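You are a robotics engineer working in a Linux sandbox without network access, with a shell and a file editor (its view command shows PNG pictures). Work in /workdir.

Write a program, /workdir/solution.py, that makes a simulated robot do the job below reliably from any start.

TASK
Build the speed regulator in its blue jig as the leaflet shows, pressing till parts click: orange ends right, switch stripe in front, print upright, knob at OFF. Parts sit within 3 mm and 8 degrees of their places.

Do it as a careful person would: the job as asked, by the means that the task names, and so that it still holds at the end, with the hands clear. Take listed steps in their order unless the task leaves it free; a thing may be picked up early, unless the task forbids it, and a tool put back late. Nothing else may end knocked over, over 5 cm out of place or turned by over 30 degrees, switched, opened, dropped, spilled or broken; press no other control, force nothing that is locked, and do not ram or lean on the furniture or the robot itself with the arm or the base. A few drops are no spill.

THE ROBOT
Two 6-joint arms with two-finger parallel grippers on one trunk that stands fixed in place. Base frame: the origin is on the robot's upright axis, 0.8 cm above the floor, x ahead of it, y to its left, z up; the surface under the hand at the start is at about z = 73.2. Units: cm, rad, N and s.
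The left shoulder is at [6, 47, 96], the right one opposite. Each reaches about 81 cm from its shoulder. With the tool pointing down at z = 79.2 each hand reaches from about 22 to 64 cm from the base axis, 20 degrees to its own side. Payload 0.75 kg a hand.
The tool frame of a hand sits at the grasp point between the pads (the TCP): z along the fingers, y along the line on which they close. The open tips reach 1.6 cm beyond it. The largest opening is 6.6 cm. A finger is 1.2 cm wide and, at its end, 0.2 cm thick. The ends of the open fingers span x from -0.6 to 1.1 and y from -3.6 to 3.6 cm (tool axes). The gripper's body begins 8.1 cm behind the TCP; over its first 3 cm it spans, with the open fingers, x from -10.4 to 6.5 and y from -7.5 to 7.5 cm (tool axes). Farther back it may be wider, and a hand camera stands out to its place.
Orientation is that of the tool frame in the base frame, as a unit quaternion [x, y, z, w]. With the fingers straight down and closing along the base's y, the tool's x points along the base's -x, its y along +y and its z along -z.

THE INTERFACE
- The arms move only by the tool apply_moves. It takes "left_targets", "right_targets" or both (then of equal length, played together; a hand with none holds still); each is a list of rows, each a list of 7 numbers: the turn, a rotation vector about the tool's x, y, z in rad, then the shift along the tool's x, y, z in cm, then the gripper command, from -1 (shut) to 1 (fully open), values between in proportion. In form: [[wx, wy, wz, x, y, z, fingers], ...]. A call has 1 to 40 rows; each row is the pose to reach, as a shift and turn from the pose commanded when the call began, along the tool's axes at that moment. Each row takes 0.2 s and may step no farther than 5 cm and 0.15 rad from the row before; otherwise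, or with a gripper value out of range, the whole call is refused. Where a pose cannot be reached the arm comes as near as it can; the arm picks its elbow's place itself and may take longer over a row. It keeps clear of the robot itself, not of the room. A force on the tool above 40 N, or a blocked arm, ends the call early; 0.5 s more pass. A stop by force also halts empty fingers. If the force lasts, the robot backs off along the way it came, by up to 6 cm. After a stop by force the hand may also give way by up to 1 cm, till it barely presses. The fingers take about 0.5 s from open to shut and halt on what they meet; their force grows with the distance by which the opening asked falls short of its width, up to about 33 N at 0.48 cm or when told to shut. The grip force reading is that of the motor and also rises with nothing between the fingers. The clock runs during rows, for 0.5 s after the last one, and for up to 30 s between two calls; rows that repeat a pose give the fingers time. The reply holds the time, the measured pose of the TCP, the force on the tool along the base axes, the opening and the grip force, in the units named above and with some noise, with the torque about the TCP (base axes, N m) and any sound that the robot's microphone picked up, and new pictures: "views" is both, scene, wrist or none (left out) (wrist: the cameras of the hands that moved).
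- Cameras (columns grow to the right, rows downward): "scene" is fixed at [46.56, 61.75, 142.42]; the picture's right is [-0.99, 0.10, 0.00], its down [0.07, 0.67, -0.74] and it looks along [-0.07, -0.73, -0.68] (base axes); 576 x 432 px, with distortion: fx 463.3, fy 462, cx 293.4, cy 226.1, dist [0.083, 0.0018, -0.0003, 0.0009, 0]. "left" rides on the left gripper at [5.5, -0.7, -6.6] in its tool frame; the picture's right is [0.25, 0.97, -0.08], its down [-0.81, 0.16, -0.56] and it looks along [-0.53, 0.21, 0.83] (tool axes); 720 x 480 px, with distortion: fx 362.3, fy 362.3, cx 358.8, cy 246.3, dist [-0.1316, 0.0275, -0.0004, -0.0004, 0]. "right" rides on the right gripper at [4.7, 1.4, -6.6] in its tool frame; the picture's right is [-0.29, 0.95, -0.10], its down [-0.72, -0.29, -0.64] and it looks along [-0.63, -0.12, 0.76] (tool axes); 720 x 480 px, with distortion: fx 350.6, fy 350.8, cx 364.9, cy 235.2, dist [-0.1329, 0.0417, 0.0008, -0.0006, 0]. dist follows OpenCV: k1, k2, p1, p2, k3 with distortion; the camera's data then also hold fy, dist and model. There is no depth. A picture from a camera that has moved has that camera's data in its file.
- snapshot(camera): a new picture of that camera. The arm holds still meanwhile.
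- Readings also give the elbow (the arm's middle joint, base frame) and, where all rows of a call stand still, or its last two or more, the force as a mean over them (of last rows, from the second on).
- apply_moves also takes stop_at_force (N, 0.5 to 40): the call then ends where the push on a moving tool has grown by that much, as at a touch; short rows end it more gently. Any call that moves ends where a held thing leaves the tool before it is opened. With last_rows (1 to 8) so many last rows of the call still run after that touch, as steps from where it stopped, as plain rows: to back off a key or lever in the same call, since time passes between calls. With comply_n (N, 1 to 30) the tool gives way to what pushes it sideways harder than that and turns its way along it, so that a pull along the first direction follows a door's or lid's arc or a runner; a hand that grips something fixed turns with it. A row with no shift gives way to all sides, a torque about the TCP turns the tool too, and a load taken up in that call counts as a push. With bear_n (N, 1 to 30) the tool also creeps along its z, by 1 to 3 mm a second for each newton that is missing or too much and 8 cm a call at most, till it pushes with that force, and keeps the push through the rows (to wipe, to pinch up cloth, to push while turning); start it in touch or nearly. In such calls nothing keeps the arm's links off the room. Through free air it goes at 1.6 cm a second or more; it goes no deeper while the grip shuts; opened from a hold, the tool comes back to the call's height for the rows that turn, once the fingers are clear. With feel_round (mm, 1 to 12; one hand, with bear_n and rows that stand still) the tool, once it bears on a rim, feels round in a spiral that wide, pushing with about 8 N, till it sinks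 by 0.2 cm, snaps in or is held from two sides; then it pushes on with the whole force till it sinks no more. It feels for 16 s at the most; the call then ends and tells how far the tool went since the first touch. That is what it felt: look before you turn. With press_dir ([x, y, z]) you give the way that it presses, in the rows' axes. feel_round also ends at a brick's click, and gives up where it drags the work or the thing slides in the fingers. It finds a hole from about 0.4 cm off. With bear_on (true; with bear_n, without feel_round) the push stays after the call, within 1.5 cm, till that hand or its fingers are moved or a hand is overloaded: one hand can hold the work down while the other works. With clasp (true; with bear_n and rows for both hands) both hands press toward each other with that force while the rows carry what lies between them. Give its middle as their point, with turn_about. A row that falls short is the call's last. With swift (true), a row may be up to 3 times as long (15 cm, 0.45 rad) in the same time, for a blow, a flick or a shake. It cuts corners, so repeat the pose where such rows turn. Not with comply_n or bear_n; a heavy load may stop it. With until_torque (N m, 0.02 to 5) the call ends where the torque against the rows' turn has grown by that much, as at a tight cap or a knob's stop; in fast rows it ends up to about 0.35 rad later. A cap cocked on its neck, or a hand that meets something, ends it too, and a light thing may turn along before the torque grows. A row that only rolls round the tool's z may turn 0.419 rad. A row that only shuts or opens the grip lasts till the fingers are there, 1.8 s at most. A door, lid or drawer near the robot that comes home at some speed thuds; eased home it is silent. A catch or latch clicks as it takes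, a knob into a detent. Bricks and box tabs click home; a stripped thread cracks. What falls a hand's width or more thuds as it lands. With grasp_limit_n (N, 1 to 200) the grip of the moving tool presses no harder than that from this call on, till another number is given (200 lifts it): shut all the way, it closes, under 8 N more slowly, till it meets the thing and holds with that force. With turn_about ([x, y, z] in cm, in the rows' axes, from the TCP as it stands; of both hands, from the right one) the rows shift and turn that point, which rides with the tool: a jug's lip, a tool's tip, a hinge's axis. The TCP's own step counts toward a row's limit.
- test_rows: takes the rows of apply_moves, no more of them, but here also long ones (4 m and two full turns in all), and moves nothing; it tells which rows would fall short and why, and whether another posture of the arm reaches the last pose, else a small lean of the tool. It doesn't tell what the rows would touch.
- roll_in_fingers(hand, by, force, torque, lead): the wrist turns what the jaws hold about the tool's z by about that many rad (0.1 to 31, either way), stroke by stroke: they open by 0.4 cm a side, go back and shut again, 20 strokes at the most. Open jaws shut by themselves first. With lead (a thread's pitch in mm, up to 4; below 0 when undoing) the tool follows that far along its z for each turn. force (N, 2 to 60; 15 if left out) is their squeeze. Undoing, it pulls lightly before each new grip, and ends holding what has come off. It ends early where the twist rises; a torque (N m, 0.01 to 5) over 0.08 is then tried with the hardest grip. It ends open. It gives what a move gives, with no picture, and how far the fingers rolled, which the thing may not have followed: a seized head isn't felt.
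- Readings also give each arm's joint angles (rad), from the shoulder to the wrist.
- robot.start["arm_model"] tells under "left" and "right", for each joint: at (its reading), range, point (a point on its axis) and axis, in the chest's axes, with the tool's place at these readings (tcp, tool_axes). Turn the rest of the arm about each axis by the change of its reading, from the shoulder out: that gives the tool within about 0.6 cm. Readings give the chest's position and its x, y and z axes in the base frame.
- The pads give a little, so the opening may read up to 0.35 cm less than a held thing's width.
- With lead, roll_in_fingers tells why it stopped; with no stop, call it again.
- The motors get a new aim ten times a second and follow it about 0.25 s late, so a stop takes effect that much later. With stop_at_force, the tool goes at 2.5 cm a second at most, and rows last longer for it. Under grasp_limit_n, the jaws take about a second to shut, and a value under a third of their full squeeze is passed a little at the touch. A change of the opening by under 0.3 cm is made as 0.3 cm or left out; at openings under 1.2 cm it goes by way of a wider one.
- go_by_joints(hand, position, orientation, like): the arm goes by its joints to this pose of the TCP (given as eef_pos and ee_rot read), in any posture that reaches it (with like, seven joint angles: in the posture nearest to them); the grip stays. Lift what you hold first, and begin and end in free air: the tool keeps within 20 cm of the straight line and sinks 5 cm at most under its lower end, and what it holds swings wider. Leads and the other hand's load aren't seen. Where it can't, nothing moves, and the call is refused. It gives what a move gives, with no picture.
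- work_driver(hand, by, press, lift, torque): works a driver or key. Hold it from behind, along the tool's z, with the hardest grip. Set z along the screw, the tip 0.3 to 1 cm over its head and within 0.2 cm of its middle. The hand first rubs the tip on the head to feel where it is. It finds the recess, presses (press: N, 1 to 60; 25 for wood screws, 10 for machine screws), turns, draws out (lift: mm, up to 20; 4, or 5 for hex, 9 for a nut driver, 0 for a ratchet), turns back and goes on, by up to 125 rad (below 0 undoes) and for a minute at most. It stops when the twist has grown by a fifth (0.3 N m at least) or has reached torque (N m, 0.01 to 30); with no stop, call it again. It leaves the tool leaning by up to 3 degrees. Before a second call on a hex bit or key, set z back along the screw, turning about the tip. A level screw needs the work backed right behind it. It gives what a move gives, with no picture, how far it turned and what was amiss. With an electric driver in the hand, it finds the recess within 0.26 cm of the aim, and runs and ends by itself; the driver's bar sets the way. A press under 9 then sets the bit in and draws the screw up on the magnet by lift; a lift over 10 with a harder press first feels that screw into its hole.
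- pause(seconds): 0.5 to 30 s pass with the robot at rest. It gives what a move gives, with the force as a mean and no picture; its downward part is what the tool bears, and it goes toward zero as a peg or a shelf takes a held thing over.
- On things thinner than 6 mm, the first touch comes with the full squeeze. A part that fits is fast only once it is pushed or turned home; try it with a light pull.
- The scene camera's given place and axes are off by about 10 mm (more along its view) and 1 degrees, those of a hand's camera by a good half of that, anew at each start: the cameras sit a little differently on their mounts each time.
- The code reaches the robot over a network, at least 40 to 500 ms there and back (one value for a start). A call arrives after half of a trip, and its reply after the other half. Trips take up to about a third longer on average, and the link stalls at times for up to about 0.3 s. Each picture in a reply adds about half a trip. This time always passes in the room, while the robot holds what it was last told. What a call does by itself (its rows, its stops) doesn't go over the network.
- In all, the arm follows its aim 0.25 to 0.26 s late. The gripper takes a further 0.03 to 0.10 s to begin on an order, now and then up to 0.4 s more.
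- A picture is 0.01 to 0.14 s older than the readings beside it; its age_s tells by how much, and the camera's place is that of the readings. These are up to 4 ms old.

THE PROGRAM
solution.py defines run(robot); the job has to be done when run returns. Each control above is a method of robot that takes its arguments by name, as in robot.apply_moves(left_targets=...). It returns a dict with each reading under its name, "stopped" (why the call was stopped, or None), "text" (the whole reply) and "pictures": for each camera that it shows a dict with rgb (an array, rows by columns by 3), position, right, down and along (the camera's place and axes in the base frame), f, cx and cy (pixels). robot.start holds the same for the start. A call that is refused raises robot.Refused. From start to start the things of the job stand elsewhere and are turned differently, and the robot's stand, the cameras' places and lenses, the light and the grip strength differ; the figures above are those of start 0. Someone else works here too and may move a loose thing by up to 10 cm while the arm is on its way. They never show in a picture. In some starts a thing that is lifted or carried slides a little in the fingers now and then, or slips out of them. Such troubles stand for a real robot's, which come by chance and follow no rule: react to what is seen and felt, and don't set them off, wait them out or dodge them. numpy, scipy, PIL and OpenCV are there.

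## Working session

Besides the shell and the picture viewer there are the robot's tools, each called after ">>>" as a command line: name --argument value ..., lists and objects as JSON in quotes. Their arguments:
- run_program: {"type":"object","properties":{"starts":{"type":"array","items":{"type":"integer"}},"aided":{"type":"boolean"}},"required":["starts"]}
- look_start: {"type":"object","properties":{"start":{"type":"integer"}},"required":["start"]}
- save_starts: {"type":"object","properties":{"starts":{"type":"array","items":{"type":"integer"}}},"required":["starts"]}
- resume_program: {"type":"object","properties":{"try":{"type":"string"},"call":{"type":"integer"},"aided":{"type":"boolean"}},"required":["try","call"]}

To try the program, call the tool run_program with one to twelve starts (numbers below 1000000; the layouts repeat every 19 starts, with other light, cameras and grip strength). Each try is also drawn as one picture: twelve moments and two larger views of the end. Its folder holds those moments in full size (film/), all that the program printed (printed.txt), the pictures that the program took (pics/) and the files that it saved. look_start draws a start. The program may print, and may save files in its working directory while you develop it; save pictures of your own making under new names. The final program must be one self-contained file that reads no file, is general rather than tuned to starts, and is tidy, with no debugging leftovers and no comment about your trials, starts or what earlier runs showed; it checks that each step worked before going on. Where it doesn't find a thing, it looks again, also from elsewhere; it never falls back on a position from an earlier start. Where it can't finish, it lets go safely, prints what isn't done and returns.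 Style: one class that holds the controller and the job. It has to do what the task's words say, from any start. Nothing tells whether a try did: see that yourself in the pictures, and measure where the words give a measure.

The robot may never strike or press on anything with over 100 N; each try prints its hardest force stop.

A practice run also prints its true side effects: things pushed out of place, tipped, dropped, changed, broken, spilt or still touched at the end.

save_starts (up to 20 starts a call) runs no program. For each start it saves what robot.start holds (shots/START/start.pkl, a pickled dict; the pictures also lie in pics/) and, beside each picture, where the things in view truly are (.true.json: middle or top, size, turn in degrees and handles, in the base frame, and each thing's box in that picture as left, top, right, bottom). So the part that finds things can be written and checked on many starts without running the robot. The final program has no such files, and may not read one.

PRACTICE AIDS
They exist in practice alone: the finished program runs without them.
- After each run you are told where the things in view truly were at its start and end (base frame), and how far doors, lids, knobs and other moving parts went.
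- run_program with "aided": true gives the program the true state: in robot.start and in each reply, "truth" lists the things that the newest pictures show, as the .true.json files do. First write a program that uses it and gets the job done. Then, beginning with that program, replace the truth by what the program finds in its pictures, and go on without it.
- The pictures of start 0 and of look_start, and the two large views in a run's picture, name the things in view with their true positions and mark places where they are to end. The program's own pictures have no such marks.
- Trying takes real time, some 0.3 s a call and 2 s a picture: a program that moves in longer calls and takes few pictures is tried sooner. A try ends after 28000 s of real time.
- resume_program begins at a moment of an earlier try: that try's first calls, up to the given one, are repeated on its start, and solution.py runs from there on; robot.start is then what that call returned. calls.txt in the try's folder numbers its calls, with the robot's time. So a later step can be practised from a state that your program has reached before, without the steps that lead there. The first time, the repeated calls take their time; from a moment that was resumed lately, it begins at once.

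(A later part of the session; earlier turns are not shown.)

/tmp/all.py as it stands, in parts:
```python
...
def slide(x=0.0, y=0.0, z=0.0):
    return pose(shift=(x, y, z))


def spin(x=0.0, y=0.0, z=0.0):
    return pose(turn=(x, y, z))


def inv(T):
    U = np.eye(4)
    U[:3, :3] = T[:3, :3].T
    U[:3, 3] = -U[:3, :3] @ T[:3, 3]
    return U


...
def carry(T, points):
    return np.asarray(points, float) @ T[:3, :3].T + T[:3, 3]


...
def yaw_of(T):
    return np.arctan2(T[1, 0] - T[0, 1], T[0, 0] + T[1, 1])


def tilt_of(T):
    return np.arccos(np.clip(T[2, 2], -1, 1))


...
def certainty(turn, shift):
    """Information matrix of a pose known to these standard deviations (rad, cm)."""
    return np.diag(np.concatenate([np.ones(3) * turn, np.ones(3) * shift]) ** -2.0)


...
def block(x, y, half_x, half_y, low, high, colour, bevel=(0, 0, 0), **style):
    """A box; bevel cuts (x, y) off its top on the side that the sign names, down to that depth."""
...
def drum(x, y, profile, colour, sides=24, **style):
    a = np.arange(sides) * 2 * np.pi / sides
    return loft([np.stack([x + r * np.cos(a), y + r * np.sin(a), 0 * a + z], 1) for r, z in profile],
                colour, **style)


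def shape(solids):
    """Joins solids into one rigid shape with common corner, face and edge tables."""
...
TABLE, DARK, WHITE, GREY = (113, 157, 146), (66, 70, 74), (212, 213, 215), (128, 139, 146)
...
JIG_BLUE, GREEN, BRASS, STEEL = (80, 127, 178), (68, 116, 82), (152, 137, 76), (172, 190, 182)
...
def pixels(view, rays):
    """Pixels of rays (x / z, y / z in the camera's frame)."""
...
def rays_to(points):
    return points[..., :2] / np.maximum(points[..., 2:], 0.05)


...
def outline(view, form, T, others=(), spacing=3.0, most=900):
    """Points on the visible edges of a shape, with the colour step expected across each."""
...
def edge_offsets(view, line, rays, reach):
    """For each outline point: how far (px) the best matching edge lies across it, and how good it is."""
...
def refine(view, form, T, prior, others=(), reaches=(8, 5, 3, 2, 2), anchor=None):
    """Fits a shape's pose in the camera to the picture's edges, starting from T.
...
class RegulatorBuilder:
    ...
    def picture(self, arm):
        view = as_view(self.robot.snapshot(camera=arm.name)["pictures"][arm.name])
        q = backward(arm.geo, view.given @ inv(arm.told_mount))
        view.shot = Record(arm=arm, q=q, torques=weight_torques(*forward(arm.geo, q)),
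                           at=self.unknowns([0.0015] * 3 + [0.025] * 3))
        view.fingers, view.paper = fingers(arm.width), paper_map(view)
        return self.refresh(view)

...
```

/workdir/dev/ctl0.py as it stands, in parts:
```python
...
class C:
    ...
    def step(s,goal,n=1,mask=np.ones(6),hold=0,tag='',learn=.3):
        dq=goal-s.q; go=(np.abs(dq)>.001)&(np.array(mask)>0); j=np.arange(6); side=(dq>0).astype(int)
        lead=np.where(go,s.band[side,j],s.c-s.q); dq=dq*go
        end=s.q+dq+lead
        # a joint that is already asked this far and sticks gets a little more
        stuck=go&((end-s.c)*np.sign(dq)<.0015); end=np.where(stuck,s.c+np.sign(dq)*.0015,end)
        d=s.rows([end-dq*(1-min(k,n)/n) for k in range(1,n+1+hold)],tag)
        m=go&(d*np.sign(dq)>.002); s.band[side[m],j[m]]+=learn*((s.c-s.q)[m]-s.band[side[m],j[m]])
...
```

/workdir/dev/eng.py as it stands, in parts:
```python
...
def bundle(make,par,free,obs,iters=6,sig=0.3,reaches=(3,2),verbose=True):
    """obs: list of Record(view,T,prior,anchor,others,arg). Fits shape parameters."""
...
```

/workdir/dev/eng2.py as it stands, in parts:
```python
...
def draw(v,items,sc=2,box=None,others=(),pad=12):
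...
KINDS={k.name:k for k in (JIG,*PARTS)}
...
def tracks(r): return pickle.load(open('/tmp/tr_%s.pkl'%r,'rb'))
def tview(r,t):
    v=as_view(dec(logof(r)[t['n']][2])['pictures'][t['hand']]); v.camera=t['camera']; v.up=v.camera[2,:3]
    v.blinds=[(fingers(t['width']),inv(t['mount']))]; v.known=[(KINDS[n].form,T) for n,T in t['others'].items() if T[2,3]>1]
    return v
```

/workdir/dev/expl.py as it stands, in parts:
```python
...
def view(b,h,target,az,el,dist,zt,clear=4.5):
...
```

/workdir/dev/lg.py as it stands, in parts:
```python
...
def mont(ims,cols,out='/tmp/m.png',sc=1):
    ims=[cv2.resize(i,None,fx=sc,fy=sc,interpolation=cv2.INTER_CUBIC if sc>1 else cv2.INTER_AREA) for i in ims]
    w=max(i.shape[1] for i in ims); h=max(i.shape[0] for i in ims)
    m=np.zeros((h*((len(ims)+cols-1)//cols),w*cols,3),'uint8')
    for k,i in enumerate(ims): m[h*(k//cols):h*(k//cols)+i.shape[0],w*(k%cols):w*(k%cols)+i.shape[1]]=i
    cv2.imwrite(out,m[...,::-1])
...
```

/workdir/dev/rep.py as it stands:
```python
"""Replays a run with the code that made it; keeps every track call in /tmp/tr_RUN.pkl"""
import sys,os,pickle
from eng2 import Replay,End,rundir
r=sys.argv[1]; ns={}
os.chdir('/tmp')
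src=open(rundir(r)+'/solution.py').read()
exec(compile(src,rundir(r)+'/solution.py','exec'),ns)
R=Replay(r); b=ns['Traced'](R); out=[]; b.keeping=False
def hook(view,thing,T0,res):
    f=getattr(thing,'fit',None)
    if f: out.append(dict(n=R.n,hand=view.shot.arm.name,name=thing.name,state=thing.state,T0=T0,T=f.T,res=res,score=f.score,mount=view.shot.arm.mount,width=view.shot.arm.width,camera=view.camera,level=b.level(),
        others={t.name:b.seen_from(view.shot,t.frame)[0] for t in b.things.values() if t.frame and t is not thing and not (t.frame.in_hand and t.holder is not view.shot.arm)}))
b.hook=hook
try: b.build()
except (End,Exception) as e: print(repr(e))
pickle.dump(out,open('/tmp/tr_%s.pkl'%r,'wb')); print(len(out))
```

View /tmp/m.png

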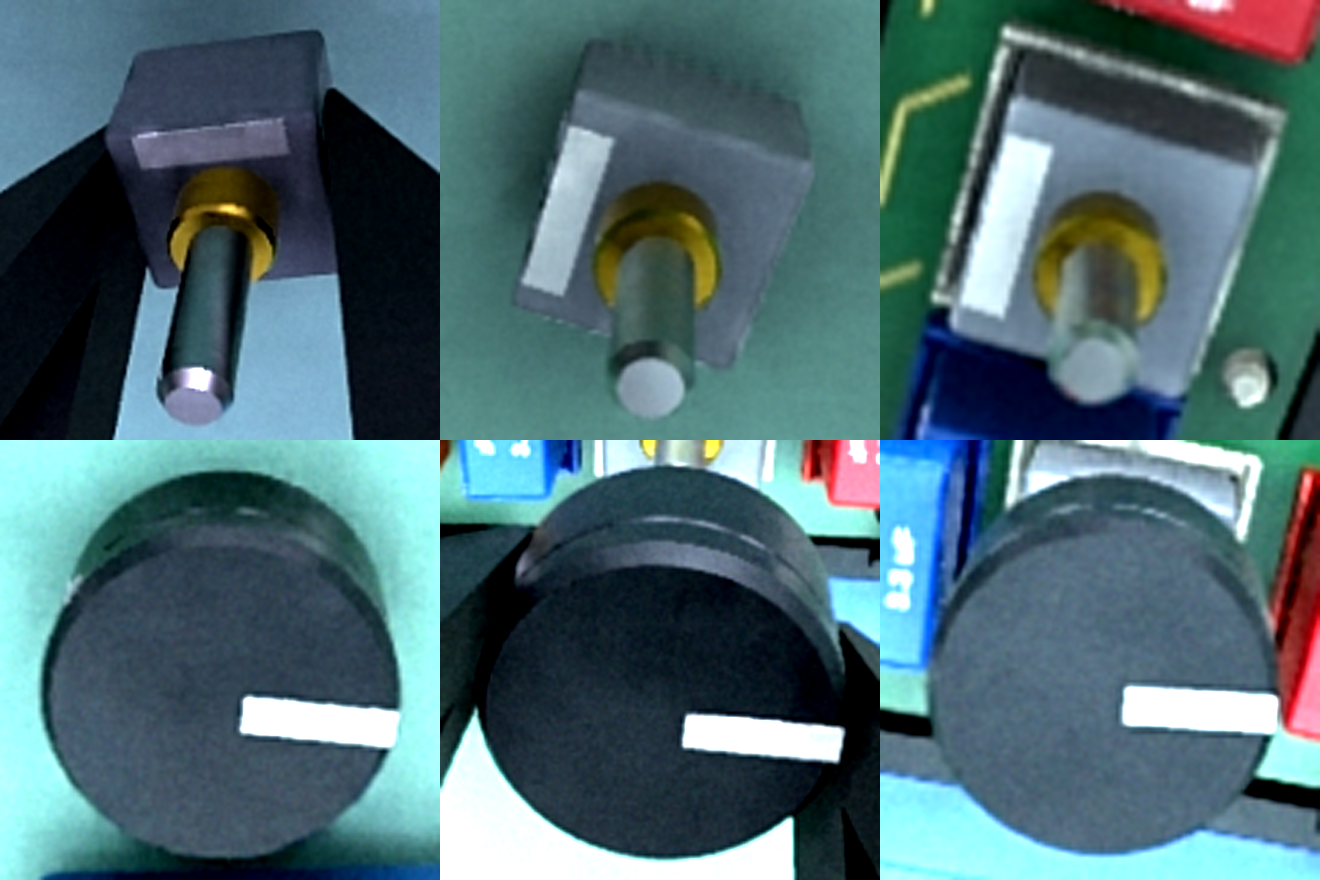

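```bash
cd /workdir/dev && export OMP_NUM_THREADS=1 && python3 - <<'E'
from eng2 import *
r='017_start24'; ims=[]
T=[t for t in tracks(r) if t['name']=='knob' and t['n']>300]
t=[t for t in T if t['n']==361][0]; v=tview(r,t); form=KINDS['knob'].form
l=outline(v,form,t['T'],v.blinds+v.known); rays=rays_to(carry(t['T'],l.points)); o,q=edge_offsets(v,l,rays,5)
m=l.edge>=144
print(np.column_stack([l.edge[m],l.vague[m],o[m],q[m],l.step[m]])[::3])
def knob(c,d,x0=.2,x1=1.45,hy=.147,th=.02): return shape([drum(0,0,[(1.4,0),(1.4,1.7-d),(1.4-c,1.7)],DARK,48),block(-(x0+x1)/2,0,(x1-x0)/2,hy,1.7,1.7+th,WHITE)])
for c,d in((.001,.001),(.05,.05),(.08,.08),(.12,.12),(.08,.16),(.12,.2)):
    out=[]
    for t in T:
        v=tview(r,t); T0=t['T']@spin(z=.12*(t['state']=='held'))
        f=refine(v,knob(c,d),T0,certainty(.1,.3),v.blinds+v.known,(8,5,3,2,2)); out.append('%.2f %s'%(f.score,np.degrees(tilt_of(v.camera@f.T)).round(1)))
    print(c,d,out)
E
```

```text
[[144.      0.      1.066   0.939  -0.766  -0.022  -0.064]
 [144.      0.      0.082   0.937  -0.766  -0.022  -0.064]
 [144.      0.     -0.446   0.935  -0.766  -0.022  -0.064]
 [144.      0.     -0.893   0.938  -0.766  -0.022  -0.064]
 [144.      0.     -1.87    0.939  -0.766  -0.022  -0.064]
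 [144.      0.     -3.383   0.942  -0.766  -0.022  -0.064]
 [152.      0.      1.559   0.945  -0.768  -0.036  -0.023]
 [152.      0.      0.657   0.941  -0.768  -0.036  -0.023]
 [152.      0.     -0.039   0.94   -0.768  -0.036  -0.023]
 [152.      0.     -0.405   0.944  -0.768  -0.036  -0.023]
 [152.      0.     -1.293   0.946  -0.768  -0.036  -0.023]
 [152.      0.     -2.819   0.943  -0.768  -0.036  -0.023]
 [153.      0.     -4.048   0.866  -0.92   -0.035  -0.052]
 [153.      0.     -0.478   0.932  -0.307  -0.012  -0.017]
 [154.      0.      2.794   0.932  -0.92   -0.035  -0.052]
 [154.      0.      1.947   0.935  -0.92   -0.035  -0.052]
 [154.      0.      1.207   0.937  -0.92   -0.035  -0.052]
 [154.      0.      0.607   0.939  -0.92   -0.035  -0.052]
 [154.      0.     -0.179   0.936  -0.92   -0.035  -0.052]
 [154.      0.     -0.848   0.946  -1.495  -0.016   0.029]]
0.001 0.001 ['0.82 3.7', '0.65 4.1', '0.61 2.7', '0.58 0.3', '0.57 0.2', '0.71 3.8']
0.05 0.05 ['0.75 3.9', '0.68 4.5', '0.71 2.3', '0.69 0.4', '0.68 0.2', '0.72 4.1']
0.08 0.08 ['0.73 4.2', '0.64 4.9', '0.70 2.0', '0.67 0.8', '0.67 0.5', '0.69 4.4']
0.12 0.12 ['0.71 4.7', '0.77 0.9', '0.76 1.6', '0.72 1.0', '0.72 0.9', '0.61 4.8']
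0.08 0.16 ['0.84 0.3', '0.80 0.3', '0.63 5.8', '0.62 3.5', '0.59 3.4', '0.79 0.3']
0.12 0.2 ['0.67 5.3', '0.76 1.3', '0.74 1.9', '0.71 2.1', '0.70 2.2', '0.57 5.4']
```

```bash
cd /workdir/dev && grep -n "def " eng.py && sed -n '/def fitpar/,$p' eng.py | head -40; python3 - <<'E'
from eng2 import *
r='017_start24'; ims=[]
T=[t for t in tracks(r) if t['name']=='knob' and t['n'] in (347,337)]
for t in T:
    v=tview(r,t); P=pixels(v,rays_to(carry(t['T'],KINDS[t['name']].form.corners))); c=((P.min(0)+P.max(0))/2).astype(int); h=int(np.ptp(P,axis=0).max()/2+6)
    im=v.rgb[max(c[1]-h,0):c[1]+h,c[0]-h:c[0]+h]; im=cv2.resize(im,(680,680),interpolation=cv2.INTER_CUBIC)
    ims.append(np.uint8(np.clip((im-15)*2.2,0,255)))
mont(ims,2)
E
```

```text
5:def mkview(c):
10:def draw(v,items,sc=2,box=None,others=()):
24:def bundle(make,par,free,obs,iters=6,sig=0.3,reaches=(3,2),verbose=True):
38:            def pts(s): E=s.edges[l.edge]; return s.corners[E[:,1]]*(1-l.back[:,None])+s.corners[E[:,0]]*l.back[:,None]+s.rounding[l.edge,None]*l.bend
```

View /tmp/m.png

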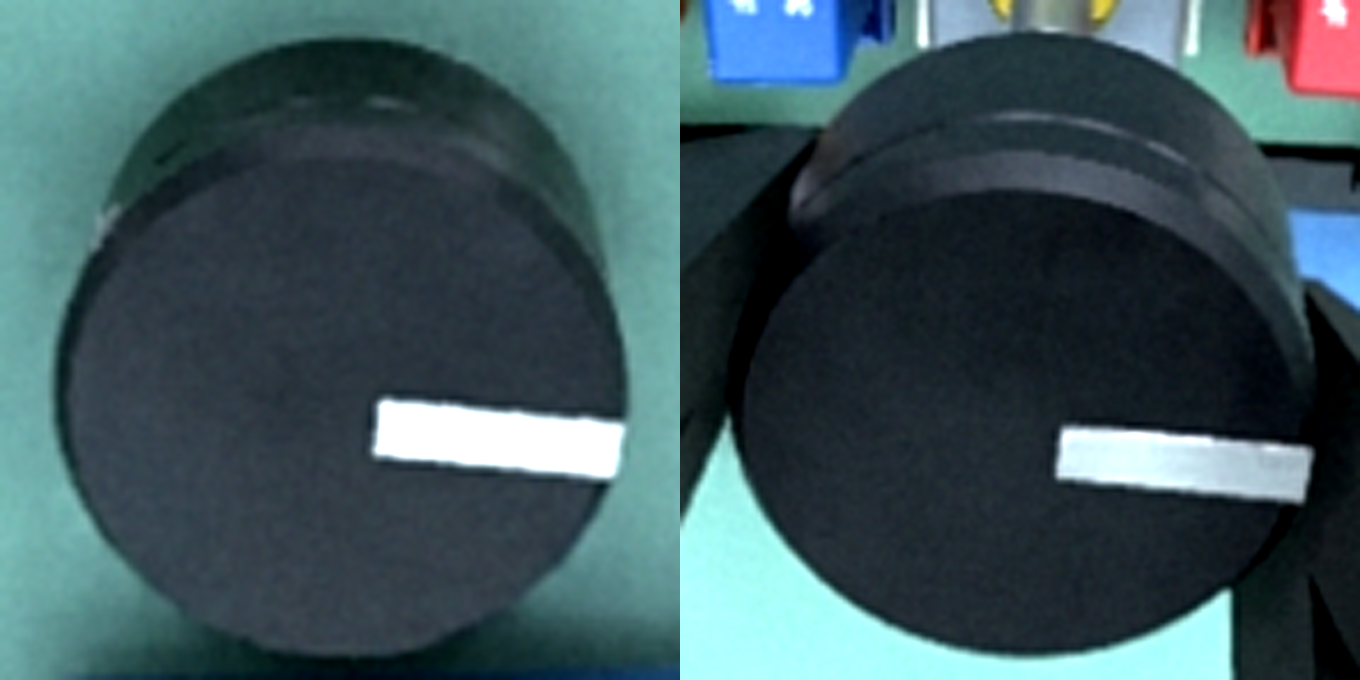

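```bash
cd /workdir/dev && export OMP_NUM_THREADS=1 && sed -n '24,47p' eng.py >> eng2.py && sed -n '24,47p' eng.py | cut -c1-220 && python3 - <<'E'
from eng2 import *
r='017_start24'
def getobs(name,cond):
    obs=[]
    for t in tracks(r):
        if t['name']==name and cond(t) and t['res']:
            v=tview(r,t); W=v.camera@t['T']; W=slide(*W[:3,3])@spin(z=yaw_of(W)+.12*(name=='knob' and t['state']=='held')); T=inv(v.camera)@W
            obs.append(Record(view=v,T=T,anchor=T,prior=certainty(np.array([.004,.004,.2]),.5),others=v.blinds+v.known,t=t))
    return obs
def knob(p): return shape([drum(0,0,[(p.r-p.b,0),(p.r,p.b),(p.r,p.h-p.c),(p.r-p.c,p.h)],DARK,48),block(p.x,0,p.hx,p.hy,p.h,p.h+p.th,WHITE)])
par=dict(r=1.4,b=.1,h=1.7,c=.13,x=-.8,hx=.6,hy=.14,th=.02)
obs=getobs('knob',lambda t:True)
for o in obs: o.T=refine(o.view,knob(Record(**par)),o.T,o.prior,o.others).T
bundle(knob,par,['b','h','c','x','hx','hy','th'],obs)
print([(o.t['n'],round((o.view.camera@o.T)[2,3]-o.t['level'],2)) for o in obs])
ims=[draw(o.view,[(knob(Record(**par)),o.T)],450,others=o.others) for o in obs if o.t['n'] in (337,347,374)]
def switch(p): return shape([block(0,0,p.hx,p.hx,0,p.h,GREY,rounding=p.r),block(0,p.sy,p.shx,p.shy,p.h,p.h+p.st,WHITE),drum(0,0,[(p.br,p.h),(p.br,p.bz-p.bc),(p.br-p.bc,p.bz)],BRASS,16),drum(0,0,[(p.sr,p.bz),(p.sr,p.sz-p.c),(p.sr-p.c,p.sz)],STEEL,16,lines='rim')])
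par=dict(hx=1.,h=1.6,r=.08,sy=-.77,shx=.7,shy=.18,st=.02,br=.5,bz=2.2,bc=.05,sr=.3,sz=4.,c=.1)
obs=getobs('switch',lambda t:t['n']<340)
for o in obs: o.T=refine(o.view,switch(Record(**par)),o.T,o.prior,o.others).T
bundle(switch,par,[k for k in par if k not in('sz',)],obs)
print([(o.t['n'],round((o.view.camera@o.T)[2,3]-o.t['level'],2)) for o in obs])
ims+=[draw(o.view,[(switch(Record(**par)),o.T)],450,others=o.others) for o in obs if o.t['n'] in (256,266,290)]
mont(ims,3)
E
```

```text
def bundle(make,par,free,obs,iters=6,sig=0.3,reaches=(3,2),verbose=True):
    """obs: list of Record(view,T,prior,anchor,others,arg). Fits shape parameters."""
    p0=dict(par)
    for it in range(iters):
        H=np.eye(len(free))/sig**2; g=H@np.array([par[k]-p0[k] for k in free]); cache={}
        for o in obs:
            key=getattr(o,'arg',None)
            if key not in cache:
                mk=(lambda p:make(Record(**p))) if key is None else (lambda p:make(Record(**p),key))
                cache[key]=(mk(par),[mk({**par,k:par[k]+1e-4}) for k in free])
            form,dforms=cache[key]
            f=refine(o.view,form,o.T,o.prior,o.others,reaches,o.anchor); o.T=f.T; o.fit=f
            if f.score<0.35: continue
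            l=f.line; err,J=edge_errors(o.view,l,f.T,f.targets); w=f.weights
            def pts(s): E=s.edges[l.edge]; return s.corners[E[:,1]]*(1-l.back[:,None])+s.corners[E[:,0]]*l.back[:,None]+s.rounding[l.edge,None]*l.bend
            b0=pts(form); K=np.array([((pts(s)-b0)/1e-4*J[:,3:]).sum(1) for s in dforms]).T
            A=np.linalg.inv(J.T@(w[:,None]*J)+o.prior); Bm=K.T@(w[:,None]*J)
            H+=K.T@(w[:,None]*K)-Bm@A@Bm.T; g+=K.T@(w*err)-Bm@A@(J.T@(w*err)+o.prior@to_six(inv(o.anchor)@f.T))
        d=-np.linalg.solve(H,g)
        for k,x in zip(free,d): par[k]=float(par[k]+x)
    sd=np.sqrt(np.diag(np.linalg.inv(H)))
    if verbose:
        print(' '.join('%s=%.3f(%.3f)'%(k,par[k],s) for k,s in zip(free,sd))); print('scores',np.round([o.fit.score for o in obs],2))
    return parTraceback (most recent call last):
  File "<stdin>", line 12, in <module>
  File "<stdin>", line 7, in getobs
  File "/workdir/dev/eng2.py", line 52, in tview
    v=as_view(dec(logof(r)[t['n']][2])['pictures'][t['hand']]); v.camera=t['camera']; v.up=v.camera[2,:3]
              ~~~~~~~~~~~~~~~~~~~~~~~~~~~~~~~~~~~~^^^^^^^^^^^
KeyError: 'left'
```

View /tmp/m.png

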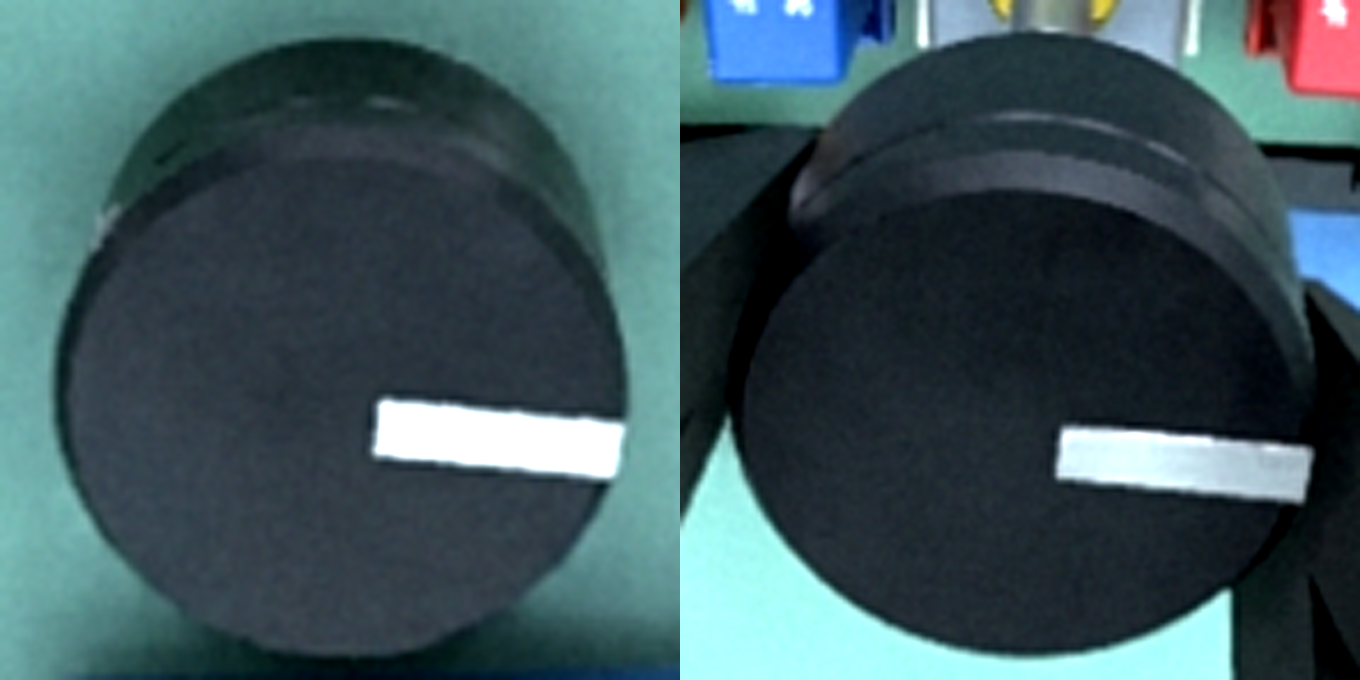

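```bash
cd /workdir/dev && export OMP_NUM_THREADS=1 OPENBLAS_NUM_THREADS=1 && python3 - <<'E'
s=open('rep.py').read()
s=s.replace("def hook(","pic=b.picture\ndef picture(arm):\n    v=pic(arm); v.n=R.n; return v\nb.picture=picture\ndef hook(").replace("dict(n=R.n,","dict(n=view.n,")
open('rep.py','w').write(s)
E
python3 rep.py 017_start24; cat > fitm.py <<'E'
from eng2 import *
RS=sys.argv[1:]
def getobs(name,cond):
    obs=[]
    for r in RS:
      for t in tracks(r):
        if t['name']==name and cond(t) and t['res']:
            v=tview(r,t); W=v.camera@t['T']; W=slide(*W[:3,3])@spin(z=yaw_of(W)+.12*(name=='knob' and t['state']=='held' and r[:3]=='017')); T=inv(v.camera)@W
            obs.append(Record(view=v,T=T,anchor=T,prior=certainty(np.array([.004,.004,.2]),.5),others=v.blinds+v.known,t=t))
    return obs
def knob(p): return shape([drum(0,0,[(p.r-p.b,0),(p.r,p.b),(p.r,p.h-p.c),(p.r-p.c,p.h)],DARK,48),block(p.x,0,p.hx,p.hy,p.h,p.h+p.th,WHITE)])
par=dict(r=1.4,b=.1,h=1.7,c=.13,x=-.8,hx=.6,hy=.14,th=.02)
obs=getobs('knob',lambda t:True)
for o in obs: o.T=refine(o.view,knob(Record(**par)),o.T,o.prior,o.others).T
bundle(knob,par,['b','h','c','x','hx','hy','th'],obs)
print([(o.t['n'],round(float((o.view.camera@o.T)[2,3]-o.t['level']),2)) for o in obs])
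ims=[draw(o.view,[(knob(Record(**par)),o.T)],450,others=o.others) for o in obs if o.t['n'] in (337,347,374)]
def switch(p): return shape([block(0,0,p.hx,p.hx,0,p.h,GREY,rounding=p.r),block(0,p.sy,p.shx,p.shy,p.h,p.h+p.st,WHITE),drum(0,0,[(p.br,p.h),(p.br,p.bz-p.bc),(p.br-p.bc,p.bz)],BRASS,16),drum(0,0,[(p.sr,p.bz),(p.sr,p.sz-p.c),(p.sr-p.c,p.sz)],STEEL,16,lines='rim')])
par=dict(hx=1.,h=1.6,r=.08,sy=-.77,shx=.7,shy=.18,st=.02,br=.5,bz=2.2,bc=.05,sr=.3,sz=4.,c=.1)
obs=getobs('switch',lambda t:t['n']<340)
for o in obs: o.T=refine(o.view,switch(Record(**par)),o.T,o.prior,o.others).T
bundle(switch,par,[k for k in par if k not in('sz',)],obs)
print([(o.t['n'],round(float((o.view.camera@o.T)[2,3]-o.t['level']),2)) for o in obs])
ims+=[draw(o.view,[(switch(Record(**par)),o.T)],450,others=o.others) for o in obs if o.t['n'] in (256,266,290)]
mont(ims,3)
E
python3 fitm.py 017_start24
```

```text
165
b=0.158(0.128) h=1.853(0.127) c=0.088(0.004) x=-0.779(0.003) hx=0.592(0.003) hy=0.148(0.002) th=0.028(0.007)
scores [0.8  0.87 0.81 0.88 0.89 0.78 0.77 0.78 0.72 0.7  0.69]
[(20, -0.29), (16, -0.59), (7, -0.1), (5, 0.19), (3, -0.35), (335, -0.25), (337, -0.26), (347, 8.09), (355, 6.46), (361, 6.42), (374, 4.39)]
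hx=1.001(0.009) h=1.643(0.019) r=0.144(0.022) sy=-0.777(0.006) shx=0.710(0.005) shy=0.192(0.003) st=0.014(0.007) br=0.501(0.004) bz=2.222(0.021) bc=0.035(0.003) sr=0.293(0.003) c=0.069(0.030)
scores [0.78 0.68 0.84 0.85 0.64 0.6  0.55 0.71 0.53 0.66 0.62 0.52 0.57 0.55 0.65]
[(20, 0.2), (18, 0.46), (16, 0.13), (14, 0.06), (22, -0.08), (245, -0.11), (247, -0.04), (256, 2.04), (258, 0.27), (264, -0.0), (266, -0.04), (276, 3.95), (284, 2.56), (290, 2.58), (303, 2.07)]
```

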